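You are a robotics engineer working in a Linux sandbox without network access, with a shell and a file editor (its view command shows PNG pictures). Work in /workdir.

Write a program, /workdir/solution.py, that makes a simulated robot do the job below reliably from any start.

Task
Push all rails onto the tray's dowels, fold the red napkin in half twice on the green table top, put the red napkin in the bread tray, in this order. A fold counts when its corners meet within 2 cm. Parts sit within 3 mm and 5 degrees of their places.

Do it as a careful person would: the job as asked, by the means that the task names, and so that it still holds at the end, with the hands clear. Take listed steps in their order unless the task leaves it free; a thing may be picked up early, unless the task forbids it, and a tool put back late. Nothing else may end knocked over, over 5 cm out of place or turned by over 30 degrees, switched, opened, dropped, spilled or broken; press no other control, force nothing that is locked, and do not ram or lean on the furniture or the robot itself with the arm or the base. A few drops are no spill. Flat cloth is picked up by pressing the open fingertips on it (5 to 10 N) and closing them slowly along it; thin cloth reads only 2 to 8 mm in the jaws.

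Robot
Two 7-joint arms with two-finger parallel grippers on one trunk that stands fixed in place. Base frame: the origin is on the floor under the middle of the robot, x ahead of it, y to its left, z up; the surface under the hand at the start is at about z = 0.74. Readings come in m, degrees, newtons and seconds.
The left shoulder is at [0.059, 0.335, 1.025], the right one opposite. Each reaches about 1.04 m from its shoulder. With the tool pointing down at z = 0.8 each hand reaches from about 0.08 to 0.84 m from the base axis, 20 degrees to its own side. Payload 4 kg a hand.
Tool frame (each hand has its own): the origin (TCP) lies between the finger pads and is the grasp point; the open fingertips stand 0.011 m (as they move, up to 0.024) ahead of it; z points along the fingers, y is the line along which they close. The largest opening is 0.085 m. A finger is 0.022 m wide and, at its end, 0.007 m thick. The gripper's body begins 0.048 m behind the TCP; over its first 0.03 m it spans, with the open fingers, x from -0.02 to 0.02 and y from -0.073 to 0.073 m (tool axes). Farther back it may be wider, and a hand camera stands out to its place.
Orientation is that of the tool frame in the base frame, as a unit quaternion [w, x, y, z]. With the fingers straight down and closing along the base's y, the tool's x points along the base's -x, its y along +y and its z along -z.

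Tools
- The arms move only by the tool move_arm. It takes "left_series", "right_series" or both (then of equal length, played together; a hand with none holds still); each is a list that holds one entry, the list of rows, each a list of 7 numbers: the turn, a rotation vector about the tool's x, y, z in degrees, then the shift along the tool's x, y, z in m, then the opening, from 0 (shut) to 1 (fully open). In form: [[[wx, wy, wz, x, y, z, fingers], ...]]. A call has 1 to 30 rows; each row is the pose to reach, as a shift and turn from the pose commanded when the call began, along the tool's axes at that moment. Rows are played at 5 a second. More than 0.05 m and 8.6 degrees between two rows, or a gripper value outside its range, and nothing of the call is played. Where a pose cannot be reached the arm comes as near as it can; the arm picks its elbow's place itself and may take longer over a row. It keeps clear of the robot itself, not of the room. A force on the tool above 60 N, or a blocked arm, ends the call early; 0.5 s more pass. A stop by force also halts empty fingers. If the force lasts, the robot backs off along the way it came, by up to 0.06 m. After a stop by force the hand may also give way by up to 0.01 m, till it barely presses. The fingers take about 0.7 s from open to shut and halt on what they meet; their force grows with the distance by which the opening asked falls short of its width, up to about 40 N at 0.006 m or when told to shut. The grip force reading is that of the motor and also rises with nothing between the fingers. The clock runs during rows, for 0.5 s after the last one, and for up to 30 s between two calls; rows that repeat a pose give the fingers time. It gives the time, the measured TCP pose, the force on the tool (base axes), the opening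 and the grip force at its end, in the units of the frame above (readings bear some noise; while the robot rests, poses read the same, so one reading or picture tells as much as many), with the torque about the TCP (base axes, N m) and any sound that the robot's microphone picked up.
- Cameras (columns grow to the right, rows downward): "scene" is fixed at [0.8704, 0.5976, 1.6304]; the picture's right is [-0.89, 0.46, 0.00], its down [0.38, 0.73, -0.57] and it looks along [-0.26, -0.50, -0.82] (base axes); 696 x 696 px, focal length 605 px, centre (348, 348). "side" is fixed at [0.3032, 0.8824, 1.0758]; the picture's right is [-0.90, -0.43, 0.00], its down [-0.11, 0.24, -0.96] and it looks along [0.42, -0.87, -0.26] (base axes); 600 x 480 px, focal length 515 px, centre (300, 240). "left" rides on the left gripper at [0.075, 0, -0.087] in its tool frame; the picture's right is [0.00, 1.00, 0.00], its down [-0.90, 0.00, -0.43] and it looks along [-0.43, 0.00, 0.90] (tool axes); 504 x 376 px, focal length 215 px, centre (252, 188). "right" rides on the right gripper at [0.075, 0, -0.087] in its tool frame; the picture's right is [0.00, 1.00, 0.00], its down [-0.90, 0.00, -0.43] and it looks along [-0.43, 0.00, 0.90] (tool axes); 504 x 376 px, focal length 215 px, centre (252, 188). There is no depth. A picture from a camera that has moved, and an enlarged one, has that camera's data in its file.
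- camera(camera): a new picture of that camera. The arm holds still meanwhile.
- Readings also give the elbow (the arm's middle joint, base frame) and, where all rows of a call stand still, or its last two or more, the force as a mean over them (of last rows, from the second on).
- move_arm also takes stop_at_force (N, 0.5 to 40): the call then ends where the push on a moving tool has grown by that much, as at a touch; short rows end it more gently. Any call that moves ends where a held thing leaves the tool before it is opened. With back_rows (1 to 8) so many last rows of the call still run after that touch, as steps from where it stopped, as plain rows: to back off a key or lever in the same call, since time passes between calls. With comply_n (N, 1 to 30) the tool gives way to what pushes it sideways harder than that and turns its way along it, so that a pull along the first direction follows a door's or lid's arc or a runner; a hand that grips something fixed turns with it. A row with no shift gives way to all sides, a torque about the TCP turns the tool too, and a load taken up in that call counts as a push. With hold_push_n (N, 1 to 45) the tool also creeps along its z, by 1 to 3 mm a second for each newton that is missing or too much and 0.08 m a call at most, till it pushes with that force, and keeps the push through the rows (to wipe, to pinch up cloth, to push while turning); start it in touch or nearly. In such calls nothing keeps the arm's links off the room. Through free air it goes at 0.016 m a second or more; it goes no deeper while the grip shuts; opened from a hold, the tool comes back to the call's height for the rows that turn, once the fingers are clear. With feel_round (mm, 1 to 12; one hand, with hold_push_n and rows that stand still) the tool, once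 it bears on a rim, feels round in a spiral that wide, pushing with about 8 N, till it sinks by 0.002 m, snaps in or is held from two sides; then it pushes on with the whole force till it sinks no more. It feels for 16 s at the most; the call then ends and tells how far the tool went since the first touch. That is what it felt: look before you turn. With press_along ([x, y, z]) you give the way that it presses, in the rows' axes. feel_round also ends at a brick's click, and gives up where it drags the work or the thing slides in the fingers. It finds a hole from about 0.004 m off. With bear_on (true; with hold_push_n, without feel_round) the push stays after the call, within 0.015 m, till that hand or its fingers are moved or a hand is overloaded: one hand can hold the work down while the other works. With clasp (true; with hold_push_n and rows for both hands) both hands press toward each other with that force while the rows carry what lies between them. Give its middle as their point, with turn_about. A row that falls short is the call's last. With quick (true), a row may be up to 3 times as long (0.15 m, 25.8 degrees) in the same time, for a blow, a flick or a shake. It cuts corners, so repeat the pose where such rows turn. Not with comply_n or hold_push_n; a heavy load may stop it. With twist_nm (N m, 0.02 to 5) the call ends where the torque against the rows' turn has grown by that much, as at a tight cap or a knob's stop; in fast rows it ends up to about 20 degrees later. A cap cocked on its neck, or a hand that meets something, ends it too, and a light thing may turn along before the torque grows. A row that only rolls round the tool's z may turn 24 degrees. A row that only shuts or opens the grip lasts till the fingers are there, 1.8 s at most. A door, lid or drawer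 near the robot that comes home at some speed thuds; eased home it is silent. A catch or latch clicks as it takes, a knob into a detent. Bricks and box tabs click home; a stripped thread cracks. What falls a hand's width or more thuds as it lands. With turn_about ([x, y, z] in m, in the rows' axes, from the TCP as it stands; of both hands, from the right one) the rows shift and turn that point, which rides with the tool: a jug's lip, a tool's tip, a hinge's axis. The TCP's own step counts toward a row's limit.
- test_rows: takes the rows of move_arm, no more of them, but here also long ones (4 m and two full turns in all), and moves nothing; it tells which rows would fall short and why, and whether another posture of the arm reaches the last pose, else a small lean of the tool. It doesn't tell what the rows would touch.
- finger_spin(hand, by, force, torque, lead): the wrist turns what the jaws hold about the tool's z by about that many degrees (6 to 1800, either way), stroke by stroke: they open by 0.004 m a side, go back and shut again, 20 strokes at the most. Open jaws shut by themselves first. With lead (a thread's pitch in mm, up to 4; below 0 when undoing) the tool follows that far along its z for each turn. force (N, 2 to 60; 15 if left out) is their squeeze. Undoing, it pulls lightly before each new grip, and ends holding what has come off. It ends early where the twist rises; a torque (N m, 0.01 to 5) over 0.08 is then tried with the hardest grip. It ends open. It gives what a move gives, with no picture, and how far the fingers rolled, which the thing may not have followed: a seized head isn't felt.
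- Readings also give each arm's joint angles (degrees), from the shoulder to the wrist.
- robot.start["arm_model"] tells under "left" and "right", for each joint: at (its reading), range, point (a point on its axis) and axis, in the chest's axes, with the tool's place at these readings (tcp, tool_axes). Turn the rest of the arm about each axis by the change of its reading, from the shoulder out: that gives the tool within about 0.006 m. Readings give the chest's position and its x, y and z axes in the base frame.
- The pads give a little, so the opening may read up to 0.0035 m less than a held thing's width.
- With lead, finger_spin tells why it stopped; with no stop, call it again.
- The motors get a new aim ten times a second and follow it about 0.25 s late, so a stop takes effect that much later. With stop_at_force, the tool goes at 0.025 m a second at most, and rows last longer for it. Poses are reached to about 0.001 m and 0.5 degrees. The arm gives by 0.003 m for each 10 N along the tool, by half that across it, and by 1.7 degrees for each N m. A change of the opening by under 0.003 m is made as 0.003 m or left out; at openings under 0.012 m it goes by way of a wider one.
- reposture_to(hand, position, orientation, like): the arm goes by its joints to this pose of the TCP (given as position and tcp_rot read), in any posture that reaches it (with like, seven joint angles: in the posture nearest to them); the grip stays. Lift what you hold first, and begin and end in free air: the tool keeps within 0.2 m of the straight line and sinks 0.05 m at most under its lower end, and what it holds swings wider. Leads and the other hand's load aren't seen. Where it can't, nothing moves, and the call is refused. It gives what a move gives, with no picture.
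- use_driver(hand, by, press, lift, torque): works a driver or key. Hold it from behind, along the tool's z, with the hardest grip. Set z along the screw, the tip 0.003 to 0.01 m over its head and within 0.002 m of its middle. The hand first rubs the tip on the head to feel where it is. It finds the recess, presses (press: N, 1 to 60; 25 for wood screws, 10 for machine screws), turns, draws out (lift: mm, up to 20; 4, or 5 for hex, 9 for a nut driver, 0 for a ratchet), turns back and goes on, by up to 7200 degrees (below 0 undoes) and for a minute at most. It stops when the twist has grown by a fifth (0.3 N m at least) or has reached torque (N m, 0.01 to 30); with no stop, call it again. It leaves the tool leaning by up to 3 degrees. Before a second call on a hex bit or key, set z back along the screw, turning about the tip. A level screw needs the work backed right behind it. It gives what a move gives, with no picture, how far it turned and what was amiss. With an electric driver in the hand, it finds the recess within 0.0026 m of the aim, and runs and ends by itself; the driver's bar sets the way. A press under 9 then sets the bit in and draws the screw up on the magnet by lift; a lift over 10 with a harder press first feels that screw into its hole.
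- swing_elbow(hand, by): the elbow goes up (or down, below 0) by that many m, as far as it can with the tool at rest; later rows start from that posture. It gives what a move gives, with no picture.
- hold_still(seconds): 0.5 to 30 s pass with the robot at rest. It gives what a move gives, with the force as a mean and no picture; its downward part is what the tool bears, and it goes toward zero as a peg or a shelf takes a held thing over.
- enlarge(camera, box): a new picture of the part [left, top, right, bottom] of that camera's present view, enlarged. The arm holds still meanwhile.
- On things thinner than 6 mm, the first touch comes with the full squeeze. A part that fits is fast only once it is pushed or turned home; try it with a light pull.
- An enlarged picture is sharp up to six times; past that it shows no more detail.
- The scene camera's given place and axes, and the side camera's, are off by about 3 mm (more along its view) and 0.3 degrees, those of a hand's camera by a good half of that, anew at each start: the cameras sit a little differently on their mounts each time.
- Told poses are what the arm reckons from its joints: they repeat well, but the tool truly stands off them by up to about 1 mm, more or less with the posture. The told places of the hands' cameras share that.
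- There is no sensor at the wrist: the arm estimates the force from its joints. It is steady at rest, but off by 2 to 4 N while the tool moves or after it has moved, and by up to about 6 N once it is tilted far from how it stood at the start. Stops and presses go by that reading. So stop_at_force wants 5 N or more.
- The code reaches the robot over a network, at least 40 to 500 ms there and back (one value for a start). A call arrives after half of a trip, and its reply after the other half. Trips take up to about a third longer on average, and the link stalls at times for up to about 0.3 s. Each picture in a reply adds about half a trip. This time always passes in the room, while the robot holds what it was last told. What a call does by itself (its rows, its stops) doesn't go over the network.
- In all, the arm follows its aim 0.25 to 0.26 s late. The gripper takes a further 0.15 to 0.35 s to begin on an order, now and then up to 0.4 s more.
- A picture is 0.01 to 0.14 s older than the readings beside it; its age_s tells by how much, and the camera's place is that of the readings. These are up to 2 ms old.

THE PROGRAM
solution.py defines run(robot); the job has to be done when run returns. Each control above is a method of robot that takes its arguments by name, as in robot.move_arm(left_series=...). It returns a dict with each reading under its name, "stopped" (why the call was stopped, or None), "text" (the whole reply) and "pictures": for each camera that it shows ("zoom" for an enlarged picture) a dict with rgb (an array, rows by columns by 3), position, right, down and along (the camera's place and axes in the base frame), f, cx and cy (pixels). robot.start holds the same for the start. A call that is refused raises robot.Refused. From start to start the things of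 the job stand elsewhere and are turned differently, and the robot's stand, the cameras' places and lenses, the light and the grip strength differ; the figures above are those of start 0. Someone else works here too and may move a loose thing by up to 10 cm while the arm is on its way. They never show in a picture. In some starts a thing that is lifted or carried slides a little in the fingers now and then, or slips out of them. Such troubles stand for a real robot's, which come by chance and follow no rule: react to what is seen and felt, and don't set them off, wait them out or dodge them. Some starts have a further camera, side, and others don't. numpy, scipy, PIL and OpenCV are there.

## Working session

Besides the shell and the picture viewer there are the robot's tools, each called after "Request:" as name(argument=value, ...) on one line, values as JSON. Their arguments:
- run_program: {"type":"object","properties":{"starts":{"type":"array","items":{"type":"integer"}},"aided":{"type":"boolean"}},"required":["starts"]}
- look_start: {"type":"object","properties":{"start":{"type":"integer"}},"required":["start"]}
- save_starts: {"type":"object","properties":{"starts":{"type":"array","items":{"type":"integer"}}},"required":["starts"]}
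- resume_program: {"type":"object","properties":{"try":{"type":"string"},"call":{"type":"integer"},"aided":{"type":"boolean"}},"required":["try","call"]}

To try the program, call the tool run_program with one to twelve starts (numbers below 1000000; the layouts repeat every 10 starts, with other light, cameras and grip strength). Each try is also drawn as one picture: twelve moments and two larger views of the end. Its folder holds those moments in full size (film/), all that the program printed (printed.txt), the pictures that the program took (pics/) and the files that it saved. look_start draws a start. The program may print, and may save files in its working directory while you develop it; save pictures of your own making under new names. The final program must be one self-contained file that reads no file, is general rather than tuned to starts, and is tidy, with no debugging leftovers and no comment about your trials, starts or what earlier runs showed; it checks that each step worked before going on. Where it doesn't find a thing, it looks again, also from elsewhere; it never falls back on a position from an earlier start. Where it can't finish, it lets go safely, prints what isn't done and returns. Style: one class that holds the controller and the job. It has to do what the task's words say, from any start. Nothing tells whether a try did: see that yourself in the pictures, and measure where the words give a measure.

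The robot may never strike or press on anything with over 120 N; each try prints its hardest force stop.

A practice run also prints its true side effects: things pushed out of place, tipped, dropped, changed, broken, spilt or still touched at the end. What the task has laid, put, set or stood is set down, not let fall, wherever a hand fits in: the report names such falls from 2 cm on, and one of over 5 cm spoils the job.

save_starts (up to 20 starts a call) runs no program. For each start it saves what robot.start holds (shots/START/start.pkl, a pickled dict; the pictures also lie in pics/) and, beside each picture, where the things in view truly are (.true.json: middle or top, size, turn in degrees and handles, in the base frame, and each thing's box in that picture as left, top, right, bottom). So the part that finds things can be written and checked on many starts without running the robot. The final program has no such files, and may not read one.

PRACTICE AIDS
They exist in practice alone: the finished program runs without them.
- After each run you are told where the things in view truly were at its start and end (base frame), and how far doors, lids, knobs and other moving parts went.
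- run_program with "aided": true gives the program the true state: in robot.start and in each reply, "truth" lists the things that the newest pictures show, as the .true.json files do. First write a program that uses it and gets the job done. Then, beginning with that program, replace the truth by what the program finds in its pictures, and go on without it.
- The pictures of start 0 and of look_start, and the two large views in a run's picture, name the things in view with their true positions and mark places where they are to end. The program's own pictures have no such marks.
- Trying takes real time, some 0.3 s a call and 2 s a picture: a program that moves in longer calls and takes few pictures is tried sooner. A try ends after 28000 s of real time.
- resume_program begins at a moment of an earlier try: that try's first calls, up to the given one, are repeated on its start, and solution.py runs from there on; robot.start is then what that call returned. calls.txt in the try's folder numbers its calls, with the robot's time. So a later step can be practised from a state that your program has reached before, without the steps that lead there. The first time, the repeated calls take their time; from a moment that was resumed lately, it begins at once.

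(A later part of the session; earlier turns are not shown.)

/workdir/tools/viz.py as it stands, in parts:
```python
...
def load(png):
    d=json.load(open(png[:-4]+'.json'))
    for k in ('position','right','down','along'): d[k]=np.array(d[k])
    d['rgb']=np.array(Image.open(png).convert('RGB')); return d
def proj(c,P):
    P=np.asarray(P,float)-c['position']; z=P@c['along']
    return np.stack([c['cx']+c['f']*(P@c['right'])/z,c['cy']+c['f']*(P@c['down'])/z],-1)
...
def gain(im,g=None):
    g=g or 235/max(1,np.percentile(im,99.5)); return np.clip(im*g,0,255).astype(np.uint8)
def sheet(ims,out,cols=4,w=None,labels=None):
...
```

View /tmp/m.png

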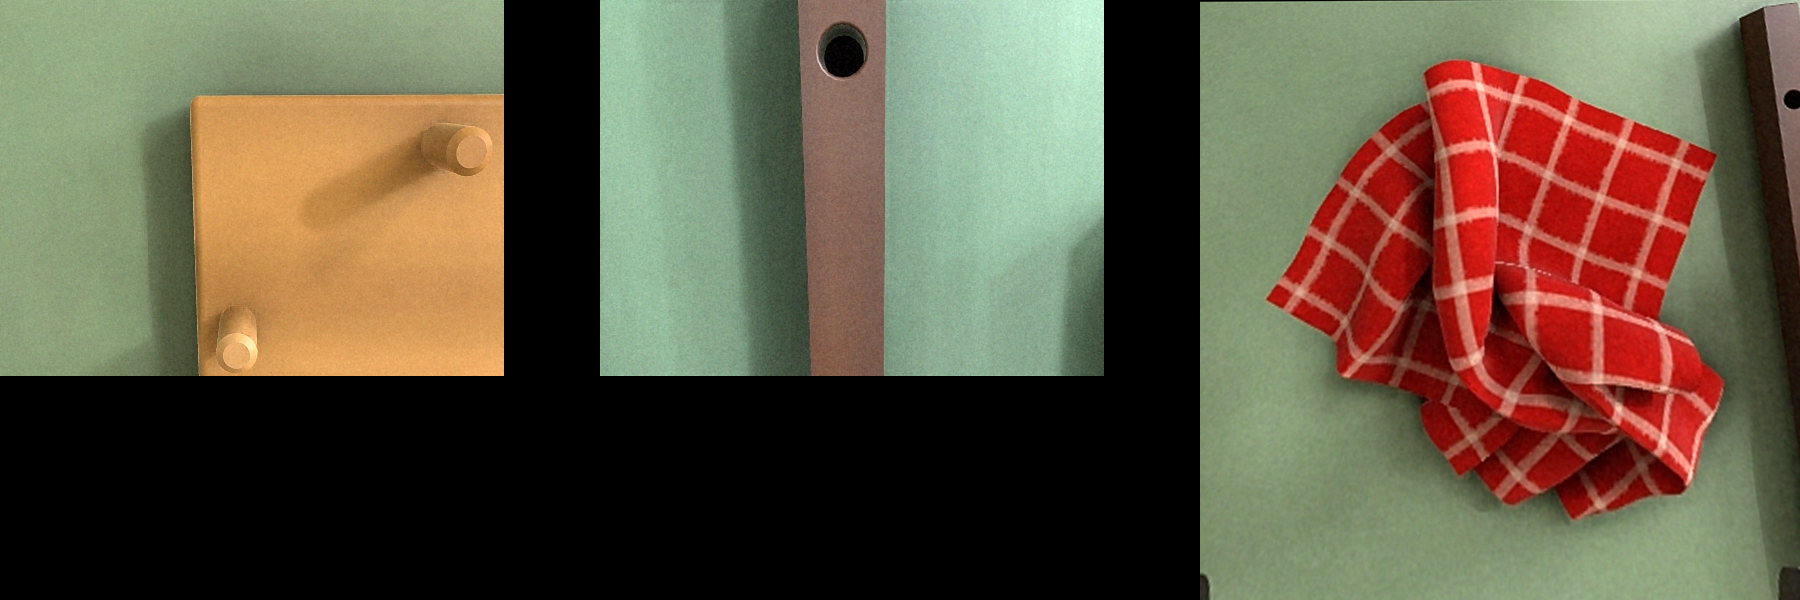

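```bash
cd /workdir; cat > /tmp/col.py <<'E'
import sys; sys.path.insert(0,'/workdir/tools')
from viz import *
def samp(c,P):
    uv=proj(c,P).astype(int); H,W=c['rgb'].shape[:2]
    ok=(uv[:,0]>=0)&(uv[:,0]<W)&(uv[:,1]>=0)&(uv[:,1]<(H if W>504 else 215))
    im=cv2.blur(c['rgb'].astype(np.float32),(2,2))
    return im[uv[ok,1],uv[ok,0]]
def f(v):
    if len(v)<5: return '      --        '
    l=np.log(v+4); return '%5.2f %5.2f %4.0f'%(np.median(l[:,0]-l[:,1]),np.median(l[:,1]-l[:,2]),np.median(v.mean(1)))
rng=np.random.default_rng(0)
print('log r/g, log g/b, mean: table | rail top | tray | napkin')
for i in range(0,20):
  T=json.load(open(f'/workdir/shots/{i}/pics/000_scene.true.json'))['things']
  ty=[t for t in T if t['name']=='green table top'][0]['top'][1]
  for cam in ['scene','right','left'][: 3 if i<8 else 2]:
    c=load(f'/workdir/shots/{i}/pics/000_{cam}.png')
    tab=samp(c,np.c_[rng.uniform(0.9,0.98,300),rng.uniform(-0.5,0.5,300)+ty,np.full(300,0.74)] if cam=='scene' else np.c_[rng.uniform(0.515,0.53,300),rng.uniform(-0.5,0.5,300)+ty,np.full(300,0.74)])
    R=[]
    for t in T:
        if 'rail' in t['name']:
            a=np.radians(t['yaw']); s=rng.uniform(-0.07,0.07,50); R.append(np.c_[t['centre'][0]+s*np.cos(a),t['centre'][1]+s*np.sin(a),np.full(50,0.77)])
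    n=[t for t in T if 'napkin' in t['name']][0]['centre']
    print(i,cam.ljust(5),f(tab),'|',f(samp(c,np.vstack(R))),'|',f(samp(c,np.c_[rng.uniform(0.6,0.8,300),rng.uniform(-0.1,0.1,300)+ty-0.335,np.full(300,0.752)])),'|',f(samp(c,n+rng.uniform(-0.04,0.04,(200,3))*[1,1,0])))
E
python3 /tmp/col.py
```

```text
log r/g, log g/b, mean: table | rail top | tray | napkin
0 scene -0.16  0.21   69 |  0.33  0.22   41 |  0.27  0.49   67 |  1.16  0.12   37
0 right -0.12  0.23   57 |  0.34  0.20   35 |  0.31  0.54   56 |  1.02  0.12   39
0 left  -0.22  0.17   65 |  0.30  0.19   36 |       --         |       --        
1 scene -0.17  0.20   62 |  0.34  0.22   37 |  0.27  0.47   60 |  1.23  0.09   37
1 right -0.14  0.17   85 |  0.29  0.16   52 |  0.28  0.45   77 |  0.92  0.07   58
1 left  -0.17  0.16   92 |  0.33  0.20   50 |       --         |       --        
2 scene -0.15  0.23   59 |  0.38  0.28   32 |  0.28  0.52   59 |  1.25  0.13   39
2 right -0.16  0.19   63 |  0.32  0.22   39 |  0.27  0.49   65 |  1.15  0.12   41
2 left        --         |       --         |       --         |       --        
3 scene -0.09  0.23   60 |  0.45  0.28   32 |  0.34  0.51   53 |  1.22  0.11   40
3 right -0.21  0.16   71 |       --         |  0.23  0.44   64 |       --        
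3 left  -0.24  0.15   65 |  0.26  0.15   37 |       --         |  1.04  0.03   32
4 scene -0.18  0.18   90 |  0.20  0.17   54 |  0.24  0.43   88 |  0.86  0.06   62
4 right -0.14  0.18   80 |       --         |  0.27  0.46   80 |  0.97  0.08   55
4 left  -0.20  0.15   85 |       --         |  0.22  0.42   76 |  1.01  0.02   51
5 scene -0.24  0.18   61 |  0.28  0.23   32 |  0.18  0.44   58 |  1.16  0.06   40
5 right -0.17  0.18   70 |  0.27  0.16   52 |  0.25  0.47   66 |       --        
5 left  -0.22  0.16   66 |  0.30  0.20   37 |  0.22  0.50   53 |  1.12  0.06   34
6 scene -0.11  0.21   85 |  0.29  0.26   42 |  0.32  0.46   85 |  1.08  0.08   63
6 right -0.19  0.14   96 |  0.30  0.16   55 |  0.23  0.40   98 |       --        
6 left  -0.16  0.15   88 |       --         |       --         |       --        
7 scene -0.19  0.21   56 |  0.33  0.26   30 |  0.23  0.46   56 |  0.99  0.07   40
7 right -0.25  0.17   70 |       --         |  0.17  0.43   69 |       --        
7 left  -0.19  0.19   83 |  0.30  0.23   42 |       --         |  1.06  0.08   47
8 scene -0.23  0.18   60 |  0.05  0.18   33 |  0.20  0.43   58 |  1.21  0.03   41
8 right -0.18  0.15   67 |  0.29  0.21   41 |  0.24  0.42   67 |       --        
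9 scene -0.19  0.16   56 |  0.33  0.19   31 |  0.24  0.42   54 |  1.07  0.02   37
9 right -0.18  0.14   71 |  0.28  0.13   43 |  0.24  0.43   69 |  1.15  0.05   44
10 scene -0.16  0.23   71 |  0.14  0.26   40 |  0.26  0.49   70 |  1.04  0.14   41
10 right -0.20  0.19   64 |  0.24  0.17   39 |  0.22  0.46   63 |       --        
11 scene -0.20  0.17   62 |  0.19  0.18   37 |  0.23  0.43   64 |  1.15  0.04   41
11 right -0.22  0.16   58 |  0.25  0.15   37 |  0.22  0.46   58 |       --        
12 scene -0.14  0.25   72 |  0.31  0.25   45 |  0.29  0.51   71 |  1.01  0.16   53
12 right -0.10  0.25   79 |  0.33  0.24   54 |  0.32  0.54   78 |  1.04  0.19   54
13 scene -0.15  0.24   61 |  0.33  0.28   34 |  0.27  0.50   61 |  0.96  0.12   42
13 right -0.18  0.19   68 |       --         |  0.24  0.47   68 |       --        
14 scene -0.17  0.20   66 |  0.28  0.24   36 |  0.23  0.45   61 |  1.27  0.09   43
14 right -0.42  0.05   60 |       --         |  0.00  0.32   56 |  0.61 -0.07   40
15 scene -0.20  0.23   78 |  0.31  0.26   45 |  0.23  0.50   73 |  1.16  0.12   47
15 right -0.19  0.14   88 |  0.24  0.11   64 |  0.23  0.43   84 |  0.87  0.04   61
16 scene -0.13  0.22   75 |  0.38  0.25   42 |  0.29  0.47   70 |  1.14  0.11   56
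16 right -0.14  0.19   85 |  0.26  0.17   53 |  0.27  0.48   78 |  0.92  0.11   60
17 scene -0.05  0.25   65 |  0.45  0.28   37 |  0.38  0.52   66 |  1.51  0.15   41
17 right -0.14  0.19   62 |       --         |  0.28  0.47   65 |  1.20  0.13   36
18 scene -0.21  0.21   61 |  0.32  0.25   30 |  0.23  0.47   59 |  1.13  0.07   43
18 right -0.18  0.18   76 |  0.27  0.17   45 |  0.25  0.47   72 |  0.97  0.09   50
19 scene -0.17  0.23   65 |  0.33  0.26   35 |  0.26  0.50   60 |  1.03  0.11   44
19 right -0.15  0.24   64 |       --         |  0.27  0.54   61 |       --        
```

```bash
cd /workdir; cat > src/probe_base.py <<'E'
import numpy as np, pickle, time, json
from scipy.spatial.transform import Rotation as Rot
np.set_printoptions(precision=4,suppress=True,linewidth=200)
def quatR(q): return Rot.from_quat([q[1],q[2],q[3],q[0]]).as_matrix()
DOWN=np.diag([-1.,1.,-1.])
def Rz(d): return Rot.from_euler('z',d,degrees=True).as_matrix()
def tool(yaw=0,lean=0,roll=0): return Rz(yaw)@DOWN@Rot.from_euler('y',lean,degrees=True).as_matrix()@Rot.from_euler('x',roll,degrees=True).as_matrix()
class B:
    def __init__(s,robot):
        s.r=robot; s.last=robot.start; s.g={h:min(1,robot.start[h+'_finger_gap']/0.085) for h in('left','right')}
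        for h in s.g:
            if s.g[h]<0.22: s.g[h]=0
        s.aim={h:s.pose(h) for h in s.g}
    def pose(s,h): return np.array(s.last[h+'_position']),quatR(s.last[h+'_tcp_rot'])
    def multi(s,T,step=0.045,n=1,hold=0,quiet=False,**kw):
        """T: hand -> list of (p,R,g)"""
        cur={h:(*s.aim[h],s.g[h]) for h in T}; seq={h:[] for h in T}
        for i in range(len(next(iter(T.values())))):
            tg={}; m=n
            for h in T:
                p,R,g=T[h][i]; p0,R0,g0=cur[h]
                tg[h]=(p0 if p is None else np.array(p,float),R0 if R is None else R,g0 if g is None else g)
                m=max(m,int(np.ceil(np.linalg.norm(tg[h][0]-p0)/step)),int(np.ceil(np.degrees(Rot.from_matrix(R0.T@tg[h][1]).magnitude())/8)))
            for h in T:
                p0,R0,g0=cur[h]; p,R,g=tg[h]; rv=Rot.from_matrix(R0.T@R).as_rotvec()
                for k in range(1,m+1): seq[h].append((p0+(p-p0)*k/m,R0@Rot.from_rotvec(rv*k/m).as_matrix(),g0+(g-g0)*k/m))
                cur[h]=tg[h]
        for h in T: seq[h]+=[seq[h][-1]]*hold
        N=len(seq[h]); t=time.time()
        for a in range(0,N,30):
            args={}
            for h in T:
                p0,R0=s.aim[h]
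                args[h+'_series']=[[[*map(float,Rot.from_matrix(R0.T@R).as_rotvec(degrees=True)),*map(float,R0.T@(p-p0)),float(np.clip(g,0,1))] for p,R,g in seq[h][a:a+30]]]
            s.last=s.r.move_arm(**args,**kw)
            for h in T:
                p,R,g=seq[h][a:a+30][-1]; s.g[h]=g; s.aim[h]=(p,R)
                if s.last['stopped'] or 'hold_push_n' in kw or 'comply_n' in kw or np.linalg.norm(s.pose(h)[0]-p)>0.006: s.aim[h]=s.pose(h)
            if s.last['stopped']: break
        if not quiet:
          for h in T:
            q,Q=s.pose(h); p,R,g=seq[h][-1]
            print('go',h[0],p,'err',np.round((q-p)*1000,1),np.round(Rot.from_matrix(Q@R.T).as_rotvec(degrees=True),2),'F',s.last[h+'_ft_force'],'gap',s.last[h+'_finger_gap'],s.last[h+'_grip_force'],'J',np.round(s.last[h+'_joint angles']).astype(int),'t',s.last['time'],'real %.1f'%(time.time()-t),s.last['stopped'] or '',s.extra())
        return s.last
    def extra(s):
        return [l for l in s.last['text'].split('\n') if not any(l.startswith(k) for k in ('time','left_','right_','chest','left joints','right joints'))] or ''
    def go(s,h,p=None,R=None,g=None,**kw): return s.multi({h:[(p,R,g)]},**kw)
    def rel(s,h,d,**kw): return s.go(h,s.aim[h][0]+np.array(d),**kw)
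    def cam(s,*cs):
        for c in cs: r=s.r.camera(camera=c)
        return r
    def truth(s,name,cam='scene'):
        return [t for t in s.r.camera(camera=cam)['truth'] if name in t['name']]
E
cat src/probe_base.py > solution.py; cat >> solution.py <<'E'
def run(robot):
    b=B(robot); h='right'
    b.go('left',(0.45,0.5,1.02))
    b.multi({h:[((0.55,-0.1,0.98),tool(-90),None),((0.644,0.134,0.87),tool(-176,25),0.45)]},hold=1)
    b.cam(h)
    b.go(h,(0.644,0.134,0.772),hold=1); b.cam(h)
    b.go(h,g=0,hold=2); b.cam(h)
    b.rel(h,(0,0,0.08),hold=1); b.cam(h,'side')
    b.multi({h:[((0.55,-0.1,0.86),tool(-220,25),None),((0.58,-0.415,0.82),tool(-270,25),None)]},hold=1)
    b.cam(h,'scene'); robot.enlarge(camera=h,box=[170,0,334,122])
    b.go(h,(0.554,-0.415,0.815),hold=1); b.cam(h)
    b.go(h,(0.554,-0.415,0.78),stop_at_force=8); b.cam(h)
    b.go(h,n=10,hold_push_n=20); 
    b.go(h,n=10,hold_push_n=40); b.cam(h,'side'); print(b.truth('rail'))
    b.go(h,n=10,hold_push_n=45); print(b.truth('rail'))
    b.rel(h,(0,0,0.002),hold=2)
    b.go(h,g=0.4,hold=2); b.go(h,g=0,hold=2)
    b.rel(h,(-0.02,0,0),step=0.005,hold=1); print(b.truth('tray'))
    b.rel(h,(-0.08,0,0),step=0.01,hold=1); print(b.truth('bread'))
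    b.cam(h,'side')
    b.rel(h,(0.1,0,0),step=0.01,hold=1); print(b.truth('bread'))
    b.go(h,g=0.4,hold=2); b.rel(h,(0,0,0.1)); b.cam(h)
E
```

```text
(no output)
```

Request:
run_program(starts=[0], aided=true)

```text
start 0: the program ran to its end; ended at 43 s after 39 calls; force stops 1, the hardest at 60 N; side effects: none; picture: runs/003_start0/film.png
truly, at the start (base frame, m): short tray rail middle [0.644, 0.134, 0.755], turned 4.0 degrees; short tray rail middle [0.663, 0.295, 0.755], turned -179.0 degrees; short tray rail middle [0.706, 0.21, 0.755], turned 12.0 degrees; long tray rail middle [0.709, 0.053, 0.755], turned 8.0 degrees; long tray rail middle [0.765, 0.38, 0.755], turned 3.0 degrees; red napkin middle [0.696, -0.08, 0.758], its own corners [[0.727, -0.055, 0.741], [0.767, -0.117, 0.759], [0.688, -0.214, 0.741], [0.616, 0.012, 0.741]], 32% lying open; green table top top [0.77, -0.08, 0.74], turned -90.0 degrees; bread tray inside top [0.675, -0.415, 0.752], turned -90.0 degrees; bread tray middle [0.71, -0.415, 0.758], turned -90.0 degrees
truly, at the end (base frame, m): short tray rail middle [0.477, -0.423, 0.765], turned -90.0 degrees; short tray rail middle [0.663, 0.295, 0.755], turned -179.0 degrees; short tray rail middle [0.706, 0.21, 0.755], turned 12.0 degrees; long tray rail middle [0.709, 0.053, 0.755], turned 8.0 degrees; long tray rail middle [0.765, 0.38, 0.755], turned 3.0 degrees; red napkin middle [0.696, -0.08, 0.758], its own corners [[0.727, -0.055, 0.741], [0.767, -0.117, 0.759], [0.688, -0.214, 0.741], [0.616, 0.012, 0.741]], 32% lying open; green table top top [0.77, -0.08, 0.74], turned -90.0 degrees; bread tray inside top [0.598, -0.423, 0.751], turned -90.0 degrees; bread tray middle [0.633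, -0.423, 0.757], turned -90.0 degrees
rail', 'centre': [0.706, 0.21, 0.755], 'size': [0.234, 0.016, 0.03], 'yaw': 12.0, 'tilt': 0, 'foot_top_z': [0.74, 0.77]}, {'name': 'long tray rail', 'centre': [0.709, 0.053, 0.755], 'size': [0.328, 0.016, 0.03], 'yaw': 8.0, 'tilt': 0, 'foot_top_z': [0.74, 0.77]}, {'name': 'long tray rail', 'centre': [0.765, 0.38, 0.755], 'size': [0.328, 0.016, 0.03], 'yaw': 3.0, 'tilt': 0, 'foot_top_z': [0.74, 0.77]}, {'name': 'bread tray inside', 'top': [0.66, -0.424, 0.752], 'size': [0.232, 0.222], 'yaw': -90.0}, {'name': 'bread tray', 'centre': [0.696, -0.423, 0.758], 'size': [0.27, 0.33, 0.036], 'yaw': -90.0, 'tilt': 0, 'foot_top_z': [0.74, 0.776]}]
go r [ 0.4591 -0.426   0.7781] err [12.4  1.6 -1.9] [ 0.08  0.33 -0.4 ] F [-3.1, 2.2, 4.9] gap 0.0161 39.6 J [  26   44   31  115    9   26 -101] t 37.4 real 4.7 stopped in row 9 (right hand): the force on the tool passed its limit at 60 N (the readings are from after the stop); the commanded pose is now the measured one ['stops so far: 1, the hardest at 60 N', 'stopped in row 9 (right hand): the force on the tool passed its limit at 60 N (the readings are from after the stop); the commanded pose is now the measured one']
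[{'name': 'bread tray inside', 'top': [0.592, -0.422, 0.751], 'size': [0.232, 0.222], 'yaw': -90.0}, {'name': 'bread tray', 'centre': [0.628, -0.422, 0.757], 'size': [0.27, 0.33, 0.036], 'yaw': -90.0, 'tilt': 0, 'foot_top_z': [0.738, 0.776]}]
go r [ 0.5715 -0.4244  0.7762] err [-93.   -0.5   1.2] [-0.6   5.83 -1.04] F [-3.8, 1.0, 4.1] gap 0.0164 39.5 J [ 24  46  29 107   8  36 -98] t 40.0 real 3.7 stopped in row 9 (right hand): the arm was blocked (hand on something outside); the commanded pose is now the measured one ['stops so far: 2, the hardest at 60 N', 'stopped in row 9 (right hand): the arm was blocked (hand on something outside); the commanded pose is now the measured one']
[{'name': 'bread tray inside', 'top': [0.598, -0.423, 0.751], 'size': [0.232, 0.222], 'yaw': -90.0}, {'name': 'bread tray', 'centre': [0.633, -0.423, 0.757], 'size': [0.27, 0.33, 0.036], 'yaw': -90.0, 'tilt': 0, 'foot_top_z': [0.738, 0.776]}]
go r [ 0.4785 -0.4249  0.7774] err [-0.2  0.  -0.1] [ 0.01 -0.12  0.19] F [-0.8, 0.8, 1.8] gap 0.0341 0.0 J [ 24  46  29 108   8  36 -98] t 42.1 real 2.9  ['stops so far: 2, the hardest at 60 N']
go r [ 0.4785 -0.4249  0.8774] err [ 2.5 -0.4 -0.7] [ 0.21  0.88 -0.87] F [-0.8, 1.0, -0.6] gap 0.0341 0.0 J [ 25  36  32 102   9  52 -94] t 43.2 real 1.4  ['stops so far: 2, the hardest at 60 N']
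```

```bash
cd /workdir; cut -c1-330 runs/003_start0/printed.txt | head -20; cat > tools/pics.py <<'E'
import sys; sys.path.insert(0,'/workdir/tools')
from viz import *
import os
run=sys.argv[1]; pat=sys.argv[2] if len(sys.argv)>2 else ''; cols=int(sys.argv[3]) if len(sys.argv)>3 else 4; w=int(sys.argv[4]) if len(sys.argv)>4 else 400
import re
d=glob.glob(f'/workdir/runs/{run}*')[0]
fs=[f for f in sorted(glob.glob(d+'/pics/*.png')+glob.glob(d+'/*.png')+glob.glob(d+'/*.jpg')) if re.search(pat,os.path.basename(f)) and not os.path.basename(f).startswith(('000_','film'))]
print([os.path.basename(f) for f in fs])
sheet([gain(np.array(Image.open(f).convert('RGB'))) for f in fs],'/tmp/m.png',cols,w,[os.path.basename(f)[:-4] for f in fs])
E
python3 tools/pics.py 003 'right|zoom|side' 4 400
```

```text
go l [0.45 0.5  1.02] err [0.6 0.2 0.7] [-0.23 -0.23 -0.11] F [0.1, -0.4, -0.6] gap 0.0853 0.1 J [-66  32 -68  89  30  79 176] t 2.1 real 2.8  
go r [0.644 0.134 0.87 ] err [-0.5  0.4 -0.1] [-0.09  0.15  0.09] F [-1.0, 0.5, -0.2] gap 0.0387 0.0 J [ 44  56  -2  54  22  53 -52] t 7.6 real 8.2  
go r [0.644 0.134 0.772] err [-1.   0.1 -0.4] [-0.09  0.15  0.09] F [-0.1, 0.8, 0.5] gap 0.0387 0.1 J [ 45  63   1  59  24  42 -56] t 9.1 real 1.7  
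go r [0.644 0.134 0.772] err [-1.   0.1  0.6] [-0.09  0.15  0.09] F [-0.4, 0.9, 0.4] gap 0.0161 39.6 J [ 45  63   1  59  24  42 -56] t 10.9 real 3.4  
go r [0.644 0.134 0.852] err [-0.7  0.4  0. ] [-0.09  0.15  0.09] F [-2.2, 0.8, -0.3] gap 0.0161 39.9 J [ 45  57  -1  56  22  50 -52] t 12.2 real 2.3  
go r [ 0.58  -0.415  0.82 ] err [-0.1 -0.4 -0.5] [0.09 0.13 0.22] F [0.5, 1.4, 0.2] gap 0.0161 39.5 J [ 20  47  26  90   9  47 -98] t 16.0 real 5.2  
go r [ 0.554 -0.415  0.815] err [-0.1  0.2 -0.1] [ 0.09 -0.03  0.25] F [0.3, -0.3, 0.5] gap 0.0161 39.9 J [ 22  45  27  96   9  43 -99] t 17.2 real 1.5  
go r [ 0.554 -0.415  0.78 ] err [-0.3  0.8  4.7] [0.17 0.05 0.24] F [1.9, 2.3, 2.6] gap 0.0161 39.6 J [ 22  48  26  97   8  39 -99] t 19.6 real 4.3 stopped in row 1 (right hand): the force on the tool changed by as much as was asked; the commanded pose now lies on the row's line, as far along as the tool got ["stopped in row 1 (
go r [ 0.5537 -0.4142  0.7847] err [ 0.2 -0.1 -0.1] [0. 0. 0.] F [-3.1, 8.2, 17.5] gap 0.0161 39.9 J [ 22  48  26  97   8  39 -99] t 22.3 real 4.3  
go r [ 0.5539 -0.4143  0.7846] err [ 0.5 -2.7 -6.2] [ 0.08 -0.24  0.05] F [-12.3, 15.0, 35.6] gap 0.0161 39.5 J [ 21  49  26  97   8  38 -99] t 24.8 real 6.5  
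[{'name': 'short tray rail', 'centre': [0.554, -0.416, 0.767], 'size': [0.234, 0.016, 0.03], 'yaw': -90.0, 'tilt': 0, 'foot_top_z': [0.752, 0.782]}, {'name': 'short tray rail', 'centre': [0.663, 0.295, 0.755], 'size': [0.234, 0.016, 0.03], 'yaw': -179.0, 'tilt': 0, 'foot_top_z': [0.74, 0.77]}, {'name': 'short tray rail', 'centre
go r [ 0.5544 -0.417   0.7784] err [ 0.   0.  -0.1] [ 0.1  -0.06  0.1 ] F [-13.4, 16.1, 41.6] gap 0.0161 39.9 J [ 21  49  26  97   8  38 -99] t 27.7 real 4.4  
[{'name': 'short tray rail', 'centre': [0.554, -0.416, 0.767], 'size': [0.234, 0.016, 0.03], 'yaw': -90.0, 'tilt': 0, 'foot_top_z': [0.752, 0.782]}, {'name': 'short tray rail', 'centre': [0.663, 0.295, 0.755], 'size': [0.234, 0.016, 0.03], 'yaw': -179.0, 'tilt': 0, 'foot_top_z': [0.74, 0.77]}, {'name': 'short tray rail', 'centre
go r [ 0.5544 -0.417   0.7803] err [ 0.  0. -2.] [0. 0. 0.] F [-12.4, 16.0, 37.5] gap 0.0161 39.5 J [ 21  49  26  97   8  38 -99] t 29.0 real 1.9  
go r [ 0.5544 -0.417   0.7803] err [-0.2  0.  -1.9] [0.16 0.   0.  ] F [-0.2, 1.0, 0.5] gap 0.0341 0.0 J [ 21  49  26  97   8  38 -99] t 31.4 real 3.1  
go r [ 0.5544 -0.417   0.7803] err [-0.2  0.  -1.7] [0.16 0.   0.  ] F [-0.3, 0.0, 1.2] gap 0.0161 40.1 J [ 21  49  26  97   8  38 -99] t 33.2 real 2.6  
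go r [ 0.5344 -0.417   0.7803] err [ 4.7 -9.  -2.2] [-0.25 -0.89  0.11] F [-1.2, 0.7, 34.4] gap 0.0161 39.5 J [ 22  48  28 102   9  34 -99] t 34.9 real 3.6  
[{'name': 'short tray rail', 'centre': [0.539, -0.425, 0.767], 'size': [0.234, 0.016, 0.03], 'yaw': -90.0, 'tilt': 1, 'foot_top_z': [0.752, 0.782]}, {'name': 'short tray rail', 'centre': [0.663, 0.295, 0.755], 'size': [0.234, 0.016, 0.03], 'yaw': -179.0, 'tilt': 0, 'foot_top_z': [0.74, 0.77]}, {'name': 'short tray rail', 'centre
go r [ 0.4591 -0.426   0.7781] err [12.4  1.6 -1.9] [ 0.08  0.33 -0.4 ] F [-3.1, 2.2, 4.9] gap 0.0161 39.6 J [  26   44   31  115    9   26 -101] t 37.4 real 4.7 stopped in row 9 (right hand): the force on the tool passed its limit at 60 N (the readings are from after the stop); the commanded pose is now the measured one ['stops
[{'name': 'bread tray inside', 'top': [0.592, -0.422, 0.751], 'size': [0.232, 0.222], 'yaw': -90.0}, {'name': 'bread tray', 'centre': [0.628, -0.422, 0.757], 'size': [0.27, 0.33, 0.036], 'yaw': -90.0, 'tilt': 0, 'foot_top_z': [0.738, 0.776]}]
['004_right.png', '006_right.png', '008_right.png', '010_right.png', '011_side.png', '014_right.png', '016_zoom.png', '018_right.png', '020_right.png', '024_right.png', '025_side.png', '037_right.png', '038_side.png', '043_right.png']
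```

View /tmp/m.png

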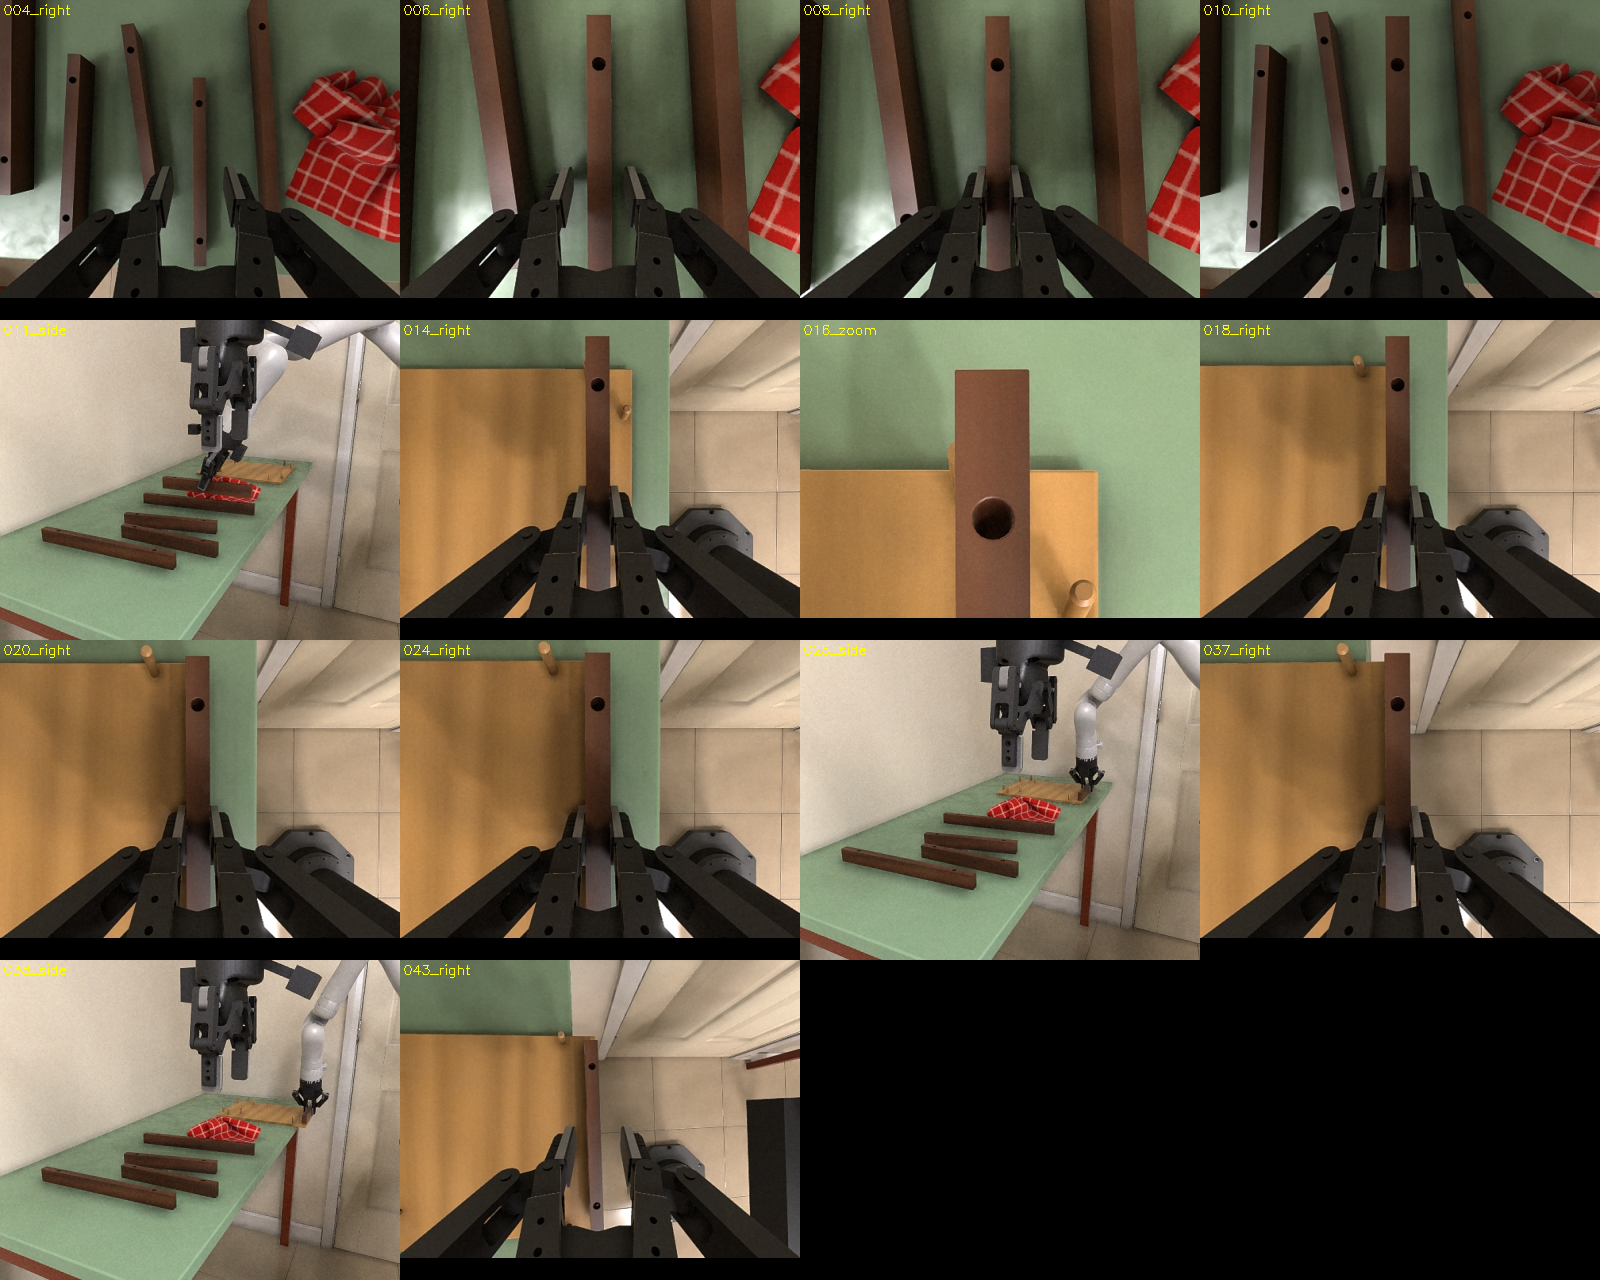

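```bash
cd /workdir; sed -i "s/return \[l for l in s.last\['text'\].split('\\\\n') if not any(l.startswith(k) for k in ('time',/return [l for l in s.last['text'].split('\\\\n') if not any(l.startswith(k) for k in ('stop','time',/; s/s.last\['stopped'\] or '',s.extra/(s.last['stopped'] or '')[:90],s.extra/" src/probe_base.py; cat src/probe_base.py > solution.py; cat >> solution.py <<'E'
def run(robot):
    b=B(robot); h='right'
    def tr(): 
        T=robot.camera(camera='right')['truth']; print('   ',[(t['name'][:6],t['centre'],t['yaw'],t['tilt']) for t in T if 'centre' in t and 'yaw' in t and t['centre'][1]<-0.2])
    b.multi({h:[((0.55,-0.1,0.98),tool(-90),None),((0.644,0.134,0.87),tool(-176,25),0.45)],'left':[((0.45,0.4,1.02),None,None),((0.45,0.5,1.02),None,None)]},hold=1)
    b.go(h,(0.645,0.134,0.772),hold=1)
    b.go(h,g=0,hold=2)
    b.rel(h,(0,0,0.08),hold=1)
    b.multi({h:[((0.55,-0.1,0.86),tool(-220,25),None),((0.554,-0.415,0.82),tool(-270,25),None)]},hold=1)
    b.go(h,(0.554,-0.415,0.81),hold=1)
    for z in (0.805,0.80,0.795,0.791,0.788,0.786,0.785,0.784):
        b.go(h,(0.554,-0.415,z),hold=2); print('    ',b.last['right_mean force'])
    tr()
    for z in (0.783,0.781,0.779,0.777,0.775):
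        b.go(h,(0.554,-0.415,z),hold=2); print('    ',b.last['right_mean force']); tr()
        b.go(h,(0.554,-0.415,0.789),hold=2); print('    pull',b.last['right_mean force']); tr()
    b.go(h,(0.554,-0.415,0.786),hold=2)
    b.rel(h,(-0.1,0,0),step=0.01,hold=2); tr()
    b.rel(h,(0.1,0,0),step=0.01,hold=2); tr()
    b.rel(h,(0,0,-0.002),step=0.01,hold=2); tr()
    b.go(h,g=0.4,hold=2); b.rel(h,(0,0,0.1)); b.cam(h)
E
```

```text
(no output)
```

Request:
run_program(starts=[0], aided=true)

```text
start 0: the program ran to its end; ended at 49 s after 45 calls; force stops 0; side effects: none; picture: runs/004_start0/film.png
truly, at the start (base frame, m): short tray rail middle [0.644, 0.134, 0.755], turned 4.0 degrees; short tray rail middle [0.663, 0.295, 0.755], turned -179.0 degrees; short tray rail middle [0.706, 0.21, 0.755], turned 12.0 degrees; long tray rail middle [0.709, 0.053, 0.755], turned 8.0 degrees; long tray rail middle [0.765, 0.38, 0.755], turned 3.0 degrees; red napkin middle [0.696, -0.08, 0.758], its own corners [[0.727, -0.055, 0.741], [0.767, -0.117, 0.759], [0.688, -0.214, 0.741], [0.616, 0.012, 0.741]], 32% lying open; green table top top [0.77, -0.08, 0.74], turned -90.0 degrees; bread tray inside top [0.675, -0.415, 0.752], turned -90.0 degrees; bread tray middle [0.71, -0.415, 0.758], turned -90.0 degrees
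truly, at the end (base frame, m): short tray rail middle [0.477, -0.415, 0.765], turned -90.0 degrees; short tray rail middle [0.663, 0.295, 0.755], turned -179.0 degrees; short tray rail middle [0.706, 0.21, 0.755], turned 12.0 degrees; long tray rail middle [0.709, 0.053, 0.755], turned 8.0 degrees; long tray rail middle [0.765, 0.38, 0.755], turned 3.0 degrees; red napkin middle [0.696, -0.08, 0.758], its own corners [[0.727, -0.055, 0.741], [0.767, -0.117, 0.759], [0.688, -0.214, 0.741], [0.616, 0.012, 0.741]], 32% lying open; green table top top [0.77, -0.08, 0.74], turned -90.0 degrees; bread tray inside top [0.598, -0.415, 0.751], turned -90.0 degrees; bread tray middle [0.633, -0.415, 0.757], turned -90.0 degrees
 0.772], -90.0, 0), ('bread ', [0.71, -0.415, 0.758], -90.0, 0)]
go r [ 0.554 -0.415  0.777] err [0.  0.2 6.4] [-0.15  0.02  0.08] F [-3.4, -0.2, 13.8] gap 0.0161 39.5 J [ 22  49  27  97   8  39 -99] t 33.0 real 1.8  
     [-3.55, -0.39, 13.0]
    [('short ', [0.554, -0.415, 0.767], -90.0, 0), ('bread ', [0.71, -0.415, 0.758], -90.0, 0)]
go r [ 0.554 -0.415  0.789] err [ 0.1  0.2 -5.6] [0. 0. 0.] F [-0.2, -0.6, 2.4] gap 0.0161 39.6 J [ 22  49  27  97   8  39 -99] t 34.3 real 1.8  
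    pull [-0.91, -0.61, 3.56]
    [('short ', [0.554, -0.415, 0.767], -90.0, 0), ('bread ', [0.71, -0.415, 0.758], -90.0, 0)]
go r [ 0.554 -0.415  0.775] err [0.2 0.2 8.3] [-0.27 -0.27 -0.11] F [-7.1, 1.3, 29.3] gap 0.0161 39.8 J [  22   49   27   97    9   39 -100] t 35.6 real 1.6  
     [-7.23, 1.4, 29.15]
    [('short ', [0.554, -0.415, 0.767], -90.0, 0), ('bread ', [0.71, -0.415, 0.758], -90.0, 0)]
go r [ 0.554 -0.415  0.789] err [ 0.2  0.2 -5.7] [0. 0. 0.] F [-4.1, 1.9, 19.4] gap 0.0161 40.1 J [  22   49   27   97    9   39 -100] t 36.8 real 1.7  
    pull [-4.07, 2.0, 19.38]
    [('short ', [0.554, -0.415, 0.767], -90.0, 0), ('bread ', [0.71, -0.415, 0.758], -90.0, 0)]
go r [ 0.554 -0.415  0.786] err [ 0.2  0.1 -2.7] [0. 0. 0.] F [-5.6, 2.3, 25.3] gap 0.0161 39.8 J [  22   49   27   97    9   39 -100] t 38.1 real 1.6  
go r [ 0.454 -0.415  0.786] err [ 5.3 -0.2 -6.6] [ 0.25 -0.66  0.4 ] F [6.6, -0.6, 17.1] gap 0.0161 39.7 J [  28   43   31  117   10   26 -104] t 41.1 real 4.2  
    [('short ', [0.46, -0.415, 0.764], -90.0, 1), ('bread ', [0.616, -0.414, 0.758], -90.0, 1)]
go r [ 0.5593 -0.4152  0.7794] err [-80.4  -0.7  -0.1] [-0.64  7.39 -1.49] F [-3.5, -0.2, 1.2] gap 0.017 40.1 J [  24   47   27  106    9   40 -100] t 43.9 real 3.9 stopped in row 11 (right hand): the arm was blocked; the commanded pose is now the measure 
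    [('short ', [0.477, -0.415, 0.765], -90.0, 4), ('bread ', [0.633, -0.415, 0.757], -90.0, 0)]
go r [ 0.4789 -0.4159  0.7773] err [0. 0. 2.] [0. 0. 0.] F [-4.6, 0.1, 5.8] gap 0.017 40.4 J [  24   47   27  106    9   40 -100] t 45.2 real 1.4  
    [('short ', [0.477, -0.415, 0.765], -90.0, 4), ('bread ', [0.633, -0.415, 0.757], -90.0, 0)]
go r [ 0.4789 -0.4159  0.7773] err [-0.4  0.   2.1] [-0.29 -1.19  0.62] F [0.4, -2.0, 1.4] gap 0.0344 0.1 J [  25   46   28  107   10   38 -101] t 47.7 real 4.1  
go r [ 0.4789 -0.4159  0.8773] err [ 3.6  0.3 -0.2] [-0.05  1.33 -0.72] F [0.2, -1.5, -0.9] gap 0.0344 0.0 J [ 26  37  31 100   9  56 -95] t 49.1 real 2.2
```

```bash
cd /workdir; sed 's/J \[.*real [0-9.]*//' runs/004_start0/printed.txt | cut -c1-200
```

```text
go r [0.644 0.134 0.87 ] err [-0.7  0.6 -0.3] [-0.05 -0.21 -0.02] F [-1.4, -0.1, 1.1] gap 0.0387 0.0   
go l [0.45 0.5  1.02] err [0.5 0.  0.1] [ 0.    0.   -0.11] F [1.3, 0.4, -0.8] gap 0.0853 0.1   
go r [0.645 0.134 0.772] err [-1.5  0.2  0.1] [-0.06 -0.07 -0.02] F [-0.9, 1.4, 0.3] gap 0.0387 0.1   
go r [0.645 0.134 0.772] err [-0.4 -0.2 -0.2] [-0.06 -0.07 -0.02] F [-1.6, 1.6, -1.3] gap 0.0161 40.2   
go r [0.645 0.134 0.852] err [-0.6  0.1  0.1] [-0.17 -0.08 -0.05] F [-0.4, 1.0, -0.6] gap 0.0161 40.2   
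go r [ 0.554 -0.415  0.82 ] err [ 0.  -0.5 -0.1] [0.09 0.13 0.22] F [-1.0, 0.0, -1.1] gap 0.0161 39.7   
go r [ 0.554 -0.415  0.81 ] err [-0.4 -0.4 -0.3] [0.17 0.09 0.4 ] F [-0.6, 1.0, -1.0] gap 0.0161 39.7   
go r [ 0.554 -0.415  0.805] err [ 0.  -0.2 -0.3] [0.09 0.13 0.22] F [-0.4, -0.2, 0.6] gap 0.0161 39.6   
     [-0.04, -0.14, 0.5]
go r [ 0.554 -0.415  0.8  ] err [ 0.1 -0.2 -0.3] [0.09 0.13 0.22] F [-0.8, 0.3, 0.3] gap 0.0161 39.6   
     [-1.03, 0.11, 0.44]
go r [ 0.554 -0.415  0.795] err [ 0.1 -0.2 -0.1] [0.09 0.13 0.22] F [-1.3, -0.8, 1.0] gap 0.0161 40.2   
     [-1.21, -0.62, 0.83]
go r [ 0.554 -0.415  0.791] err [-0.1 -0.3  0.5] [0.09 0.13 0.22] F [-1.3, -0.5, -0.3] gap 0.0161 39.3   
     [-1.14, -0.44, -0.2]
go r [ 0.554 -0.415  0.788] err [ 0.1 -0.4 -0.4] [0.09 0.13 0.22] F [1.0, -1.2, -1.8] gap 0.0161 40.3   
     [0.99, -1.25, -1.64]
go r [ 0.554 -0.415  0.786] err [ 0.1 -0.3  0.6] [0.09 0.13 0.22] F [0.0, 0.4, -0.1] gap 0.0161 39.5   
     [-0.07, 0.39, -0.09]
go r [ 0.554 -0.415  0.785] err [ 0.  -0.5  0.5] [0.09 0.13 0.22] F [-0.2, 0.2, 0.4] gap 0.0161 39.9   
     [-0.16, 0.16, 0.51]
go r [ 0.554 -0.415  0.784] err [0.  0.3 0.2] [0.01 0.05 0.24] F [-1.2, -0.5, -0.4] gap 0.0161 39.4   
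     [-1.28, -0.6, -0.32]
    [('short ', [0.554, -0.415, 0.767], -90.0, 0), ('bread ', [0.71, -0.415, 0.758], -90.0, 0)]
go r [ 0.554 -0.415  0.783] err [0.  0.3 0.9] [-0.16  0.07  0.32] F [-0.5, -0.7, 2.9] gap 0.0161 39.3   
     [-0.5, -0.73, 1.83]
    [('short ', [0.554, -0.415, 0.767], -90.0, 0), ('bread ', [0.71, -0.415, 0.758], -90.0, 0)]
go r [ 0.554 -0.415  0.789] err [-0.1  0.2 -0.2] [0.09 0.13 0.22] F [0.1, 0.2, -0.2] gap 0.0161 39.8   
    pull [0.04, 0.05, -0.23]
    [('short ', [0.554, -0.415, 0.772], -90.0, 0), ('bread ', [0.71, -0.415, 0.758], -90.0, 0)]
go r [ 0.554 -0.415  0.781] err [0.2 0.1 2.8] [0.01 0.02 0.08] F [-0.1, -0.5, 8.3] gap 0.0161 40.0   
     [-0.06, -0.2, 8.15]
    [('short ', [0.554, -0.415, 0.767], -90.0, 0), ('bread ', [0.71, -0.415, 0.758], -90.0, 0)]
go r [ 0.554 -0.415  0.789] err [ 0.1 -0.1  0. ] [0.01 0.05 0.24] F [0.6, -0.4, -0.1] gap 0.0161 39.8   
    pull [0.4, -0.4, -0.19]
    [('short ', [0.554, -0.415, 0.772], -90.0, 0), ('bread ', [0.71, -0.415, 0.758], -90.0, 0)]
go r [ 0.554 -0.415  0.779] err [0.1 0.  4.8] [0.01 0.02 0.08] F [-3.5, -0.4, 9.3] gap 0.0161 39.6   
     [-3.33, -0.05, 9.42]
    [('short ', [0.554, -0.415, 0.767], -90.0, 0), ('bread ', [0.71, -0.415, 0.758], -90.0, 0)]
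go r [ 0.554 -0.415  0.789] err [-0.1  0.1  0.1] [0.01 0.05 0.24] F [-0.7, -0.7, -0.6] gap 0.0161 40.2   
    pull [-0.79, -0.62, -0.49]
    [('short ', [0.554, -0.415, 0.772], -90.0, 0), ('bread ', [0.71, -0.415, 0.758], -90.0, 0)]
go r [ 0.554 -0.415  0.777] err [0.  0.2 6.4] [-0.15  0.02  0.08] F [-3.4, -0.2, 13.8] gap 0.0161 39.5   
     [-3.55, -0.39, 13.0]
    [('short ', [0.554, -0.415, 0.767], -90.0, 0), ('bread ', [0.71, -0.415, 0.758], -90.0, 0)]
go r [ 0.554 -0.415  0.789] err [ 0.1  0.2 -5.6] [0. 0. 0.] F [-0.2, -0.6, 2.4] gap 0.0161 39.6   
    pull [-0.91, -0.61, 3.56]
    [('short ', [0.554, -0.415, 0.767], -90.0, 0), ('bread ', [0.71, -0.415, 0.758], -90.0, 0)]
go r [ 0.554 -0.415  0.775] err [0.2 0.2 8.3] [-0.27 -0.27 -0.11] F [-7.1, 1.3, 29.3] gap 0.0161 39.8   
     [-7.23, 1.4, 29.15]
    [('short ', [0.554, -0.415, 0.767], -90.0, 0), ('bread ', [0.71, -0.415, 0.758], -90.0, 0)]
go r [ 0.554 -0.415  0.789] err [ 0.2  0.2 -5.7] [0. 0. 0.] F [-4.1, 1.9, 19.4] gap 0.0161 40.1   
    pull [-4.07, 2.0, 19.38]
    [('short ', [0.554, -0.415, 0.767], -90.0, 0), ('bread ', [0.71, -0.415, 0.758], -90.0, 0)]
go r [ 0.554 -0.415  0.786] err [ 0.2  0.1 -2.7] [0. 0. 0.] F [-5.6, 2.3, 25.3] gap 0.0161 39.8   
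go r [ 0.454 -0.415  0.786] err [ 5.3 -0.2 -6.6] [ 0.25 -0.66  0.4 ] F [6.6, -0.6, 17.1] gap 0.0161 39.7   
    [('short ', [0.46, -0.415, 0.764], -90.0, 1), ('bread ', [0.616, -0.414, 0.758], -90.0, 1)]
go r [ 0.5593 -0.4152  0.7794] err [-80.4  -0.7  -0.1] [-0.64  7.39 -1.49] F [-3.5, -0.2, 1.2] gap 0.017 40.1  stopped in row 11 (right hand): the arm was blocked; the commanded pose is now the measur
    [('short ', [0.477, -0.415, 0.765], -90.0, 4), ('bread ', [0.633, -0.415, 0.757], -90.0, 0)]
go r [ 0.4789 -0.4159  0.7773] err [0. 0. 2.] [0. 0. 0.] F [-4.6, 0.1, 5.8] gap 0.017 40.4   
    [('short ', [0.477, -0.415, 0.765], -90.0, 4), ('bread ', [0.633, -0.415, 0.757], -90.0, 0)]
go r [ 0.4789 -0.4159  0.7773] err [-0.4  0.   2.1] [-0.29 -1.19  0.62] F [0.4, -2.0, 1.4] gap 0.0344 0.1   
go r [ 0.4789 -0.4159  0.8773] err [ 3.6  0.3 -0.2] [-0.05  1.33 -0.72] F [0.2, -1.5, -0.9] gap 0.0344 0.0   
```

```bash
cd /workdir; sed -i "s/ or np.linalg.norm(s.pose(h)\[0\]-p)>0.006: s.aim/: s.aim/" src/probe_base.py; cat src/probe_base.py > solution.py; cat >> solution.py <<'E'
def run(robot):
    b=B(robot); h='right'
    def tr(): 
        T=robot.camera(camera='right')['truth']; print('   ',[(t['name'][:6],t['centre'],t['yaw'],t['tilt']) for t in T if 'centre' in t and 'yaw' in t and t['centre'][1]<-0.2])
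    b.multi({h:[((0.55,-0.1,0.98),tool(-90),None),((0.644,0.134,0.87),tool(-176,25),0.45)],'left':[((0.45,0.4,1.02),None,None),((0.45,0.5,1.02),None,None)]},hold=1)
    b.go(h,(0.645,0.134,0.772),hold=1)
    b.go(h,g=0,hold=2)
    b.rel(h,(0,0,0.08),hold=1)
    b.multi({h:[((0.55,-0.1,0.86),tool(-220,25),None),((0.554,-0.415,0.82),tool(-270,25),None)]},hold=1)
    b.go(h,(0.554,-0.415,0.81),hold=1)
    b.go(h,(0.554,-0.415,0.784),step=0.005,hold=1)
    for z in (0.777,0.773,0.769,0.765):
        b.go(h,(0.554,-0.415,z),step=0.003,hold=3); print('    ',b.last['right_mean force']); tr()
        b.go(h,(0.554,-0.415,0.789),hold=2); print('    pull',b.last['right_mean force']); tr()
    b.go(h,(0.554,-0.415,0.784),hold=2)
    b.go(h,g=0.4,hold=2); b.go(h,g=0,hold=2)
    b.rel(h,(-0.11,0,0),step=0.01,hold=2); tr()
    b.go(h,g=0.4,hold=2); b.rel(h,(0,0,0.1))
    b.multi({h:[((0.36,-0.2,0.9),tool(-180,0),1),((0.36,-0.15,0.66),tool(-110,30),None)]},hold=1)
    b.cam(h)
    p=robot.camera(camera='side')['pictures']['side']
    robot.enlarge(camera='side',box=[400,190,520,270])
E
```

```text
(no output)
```

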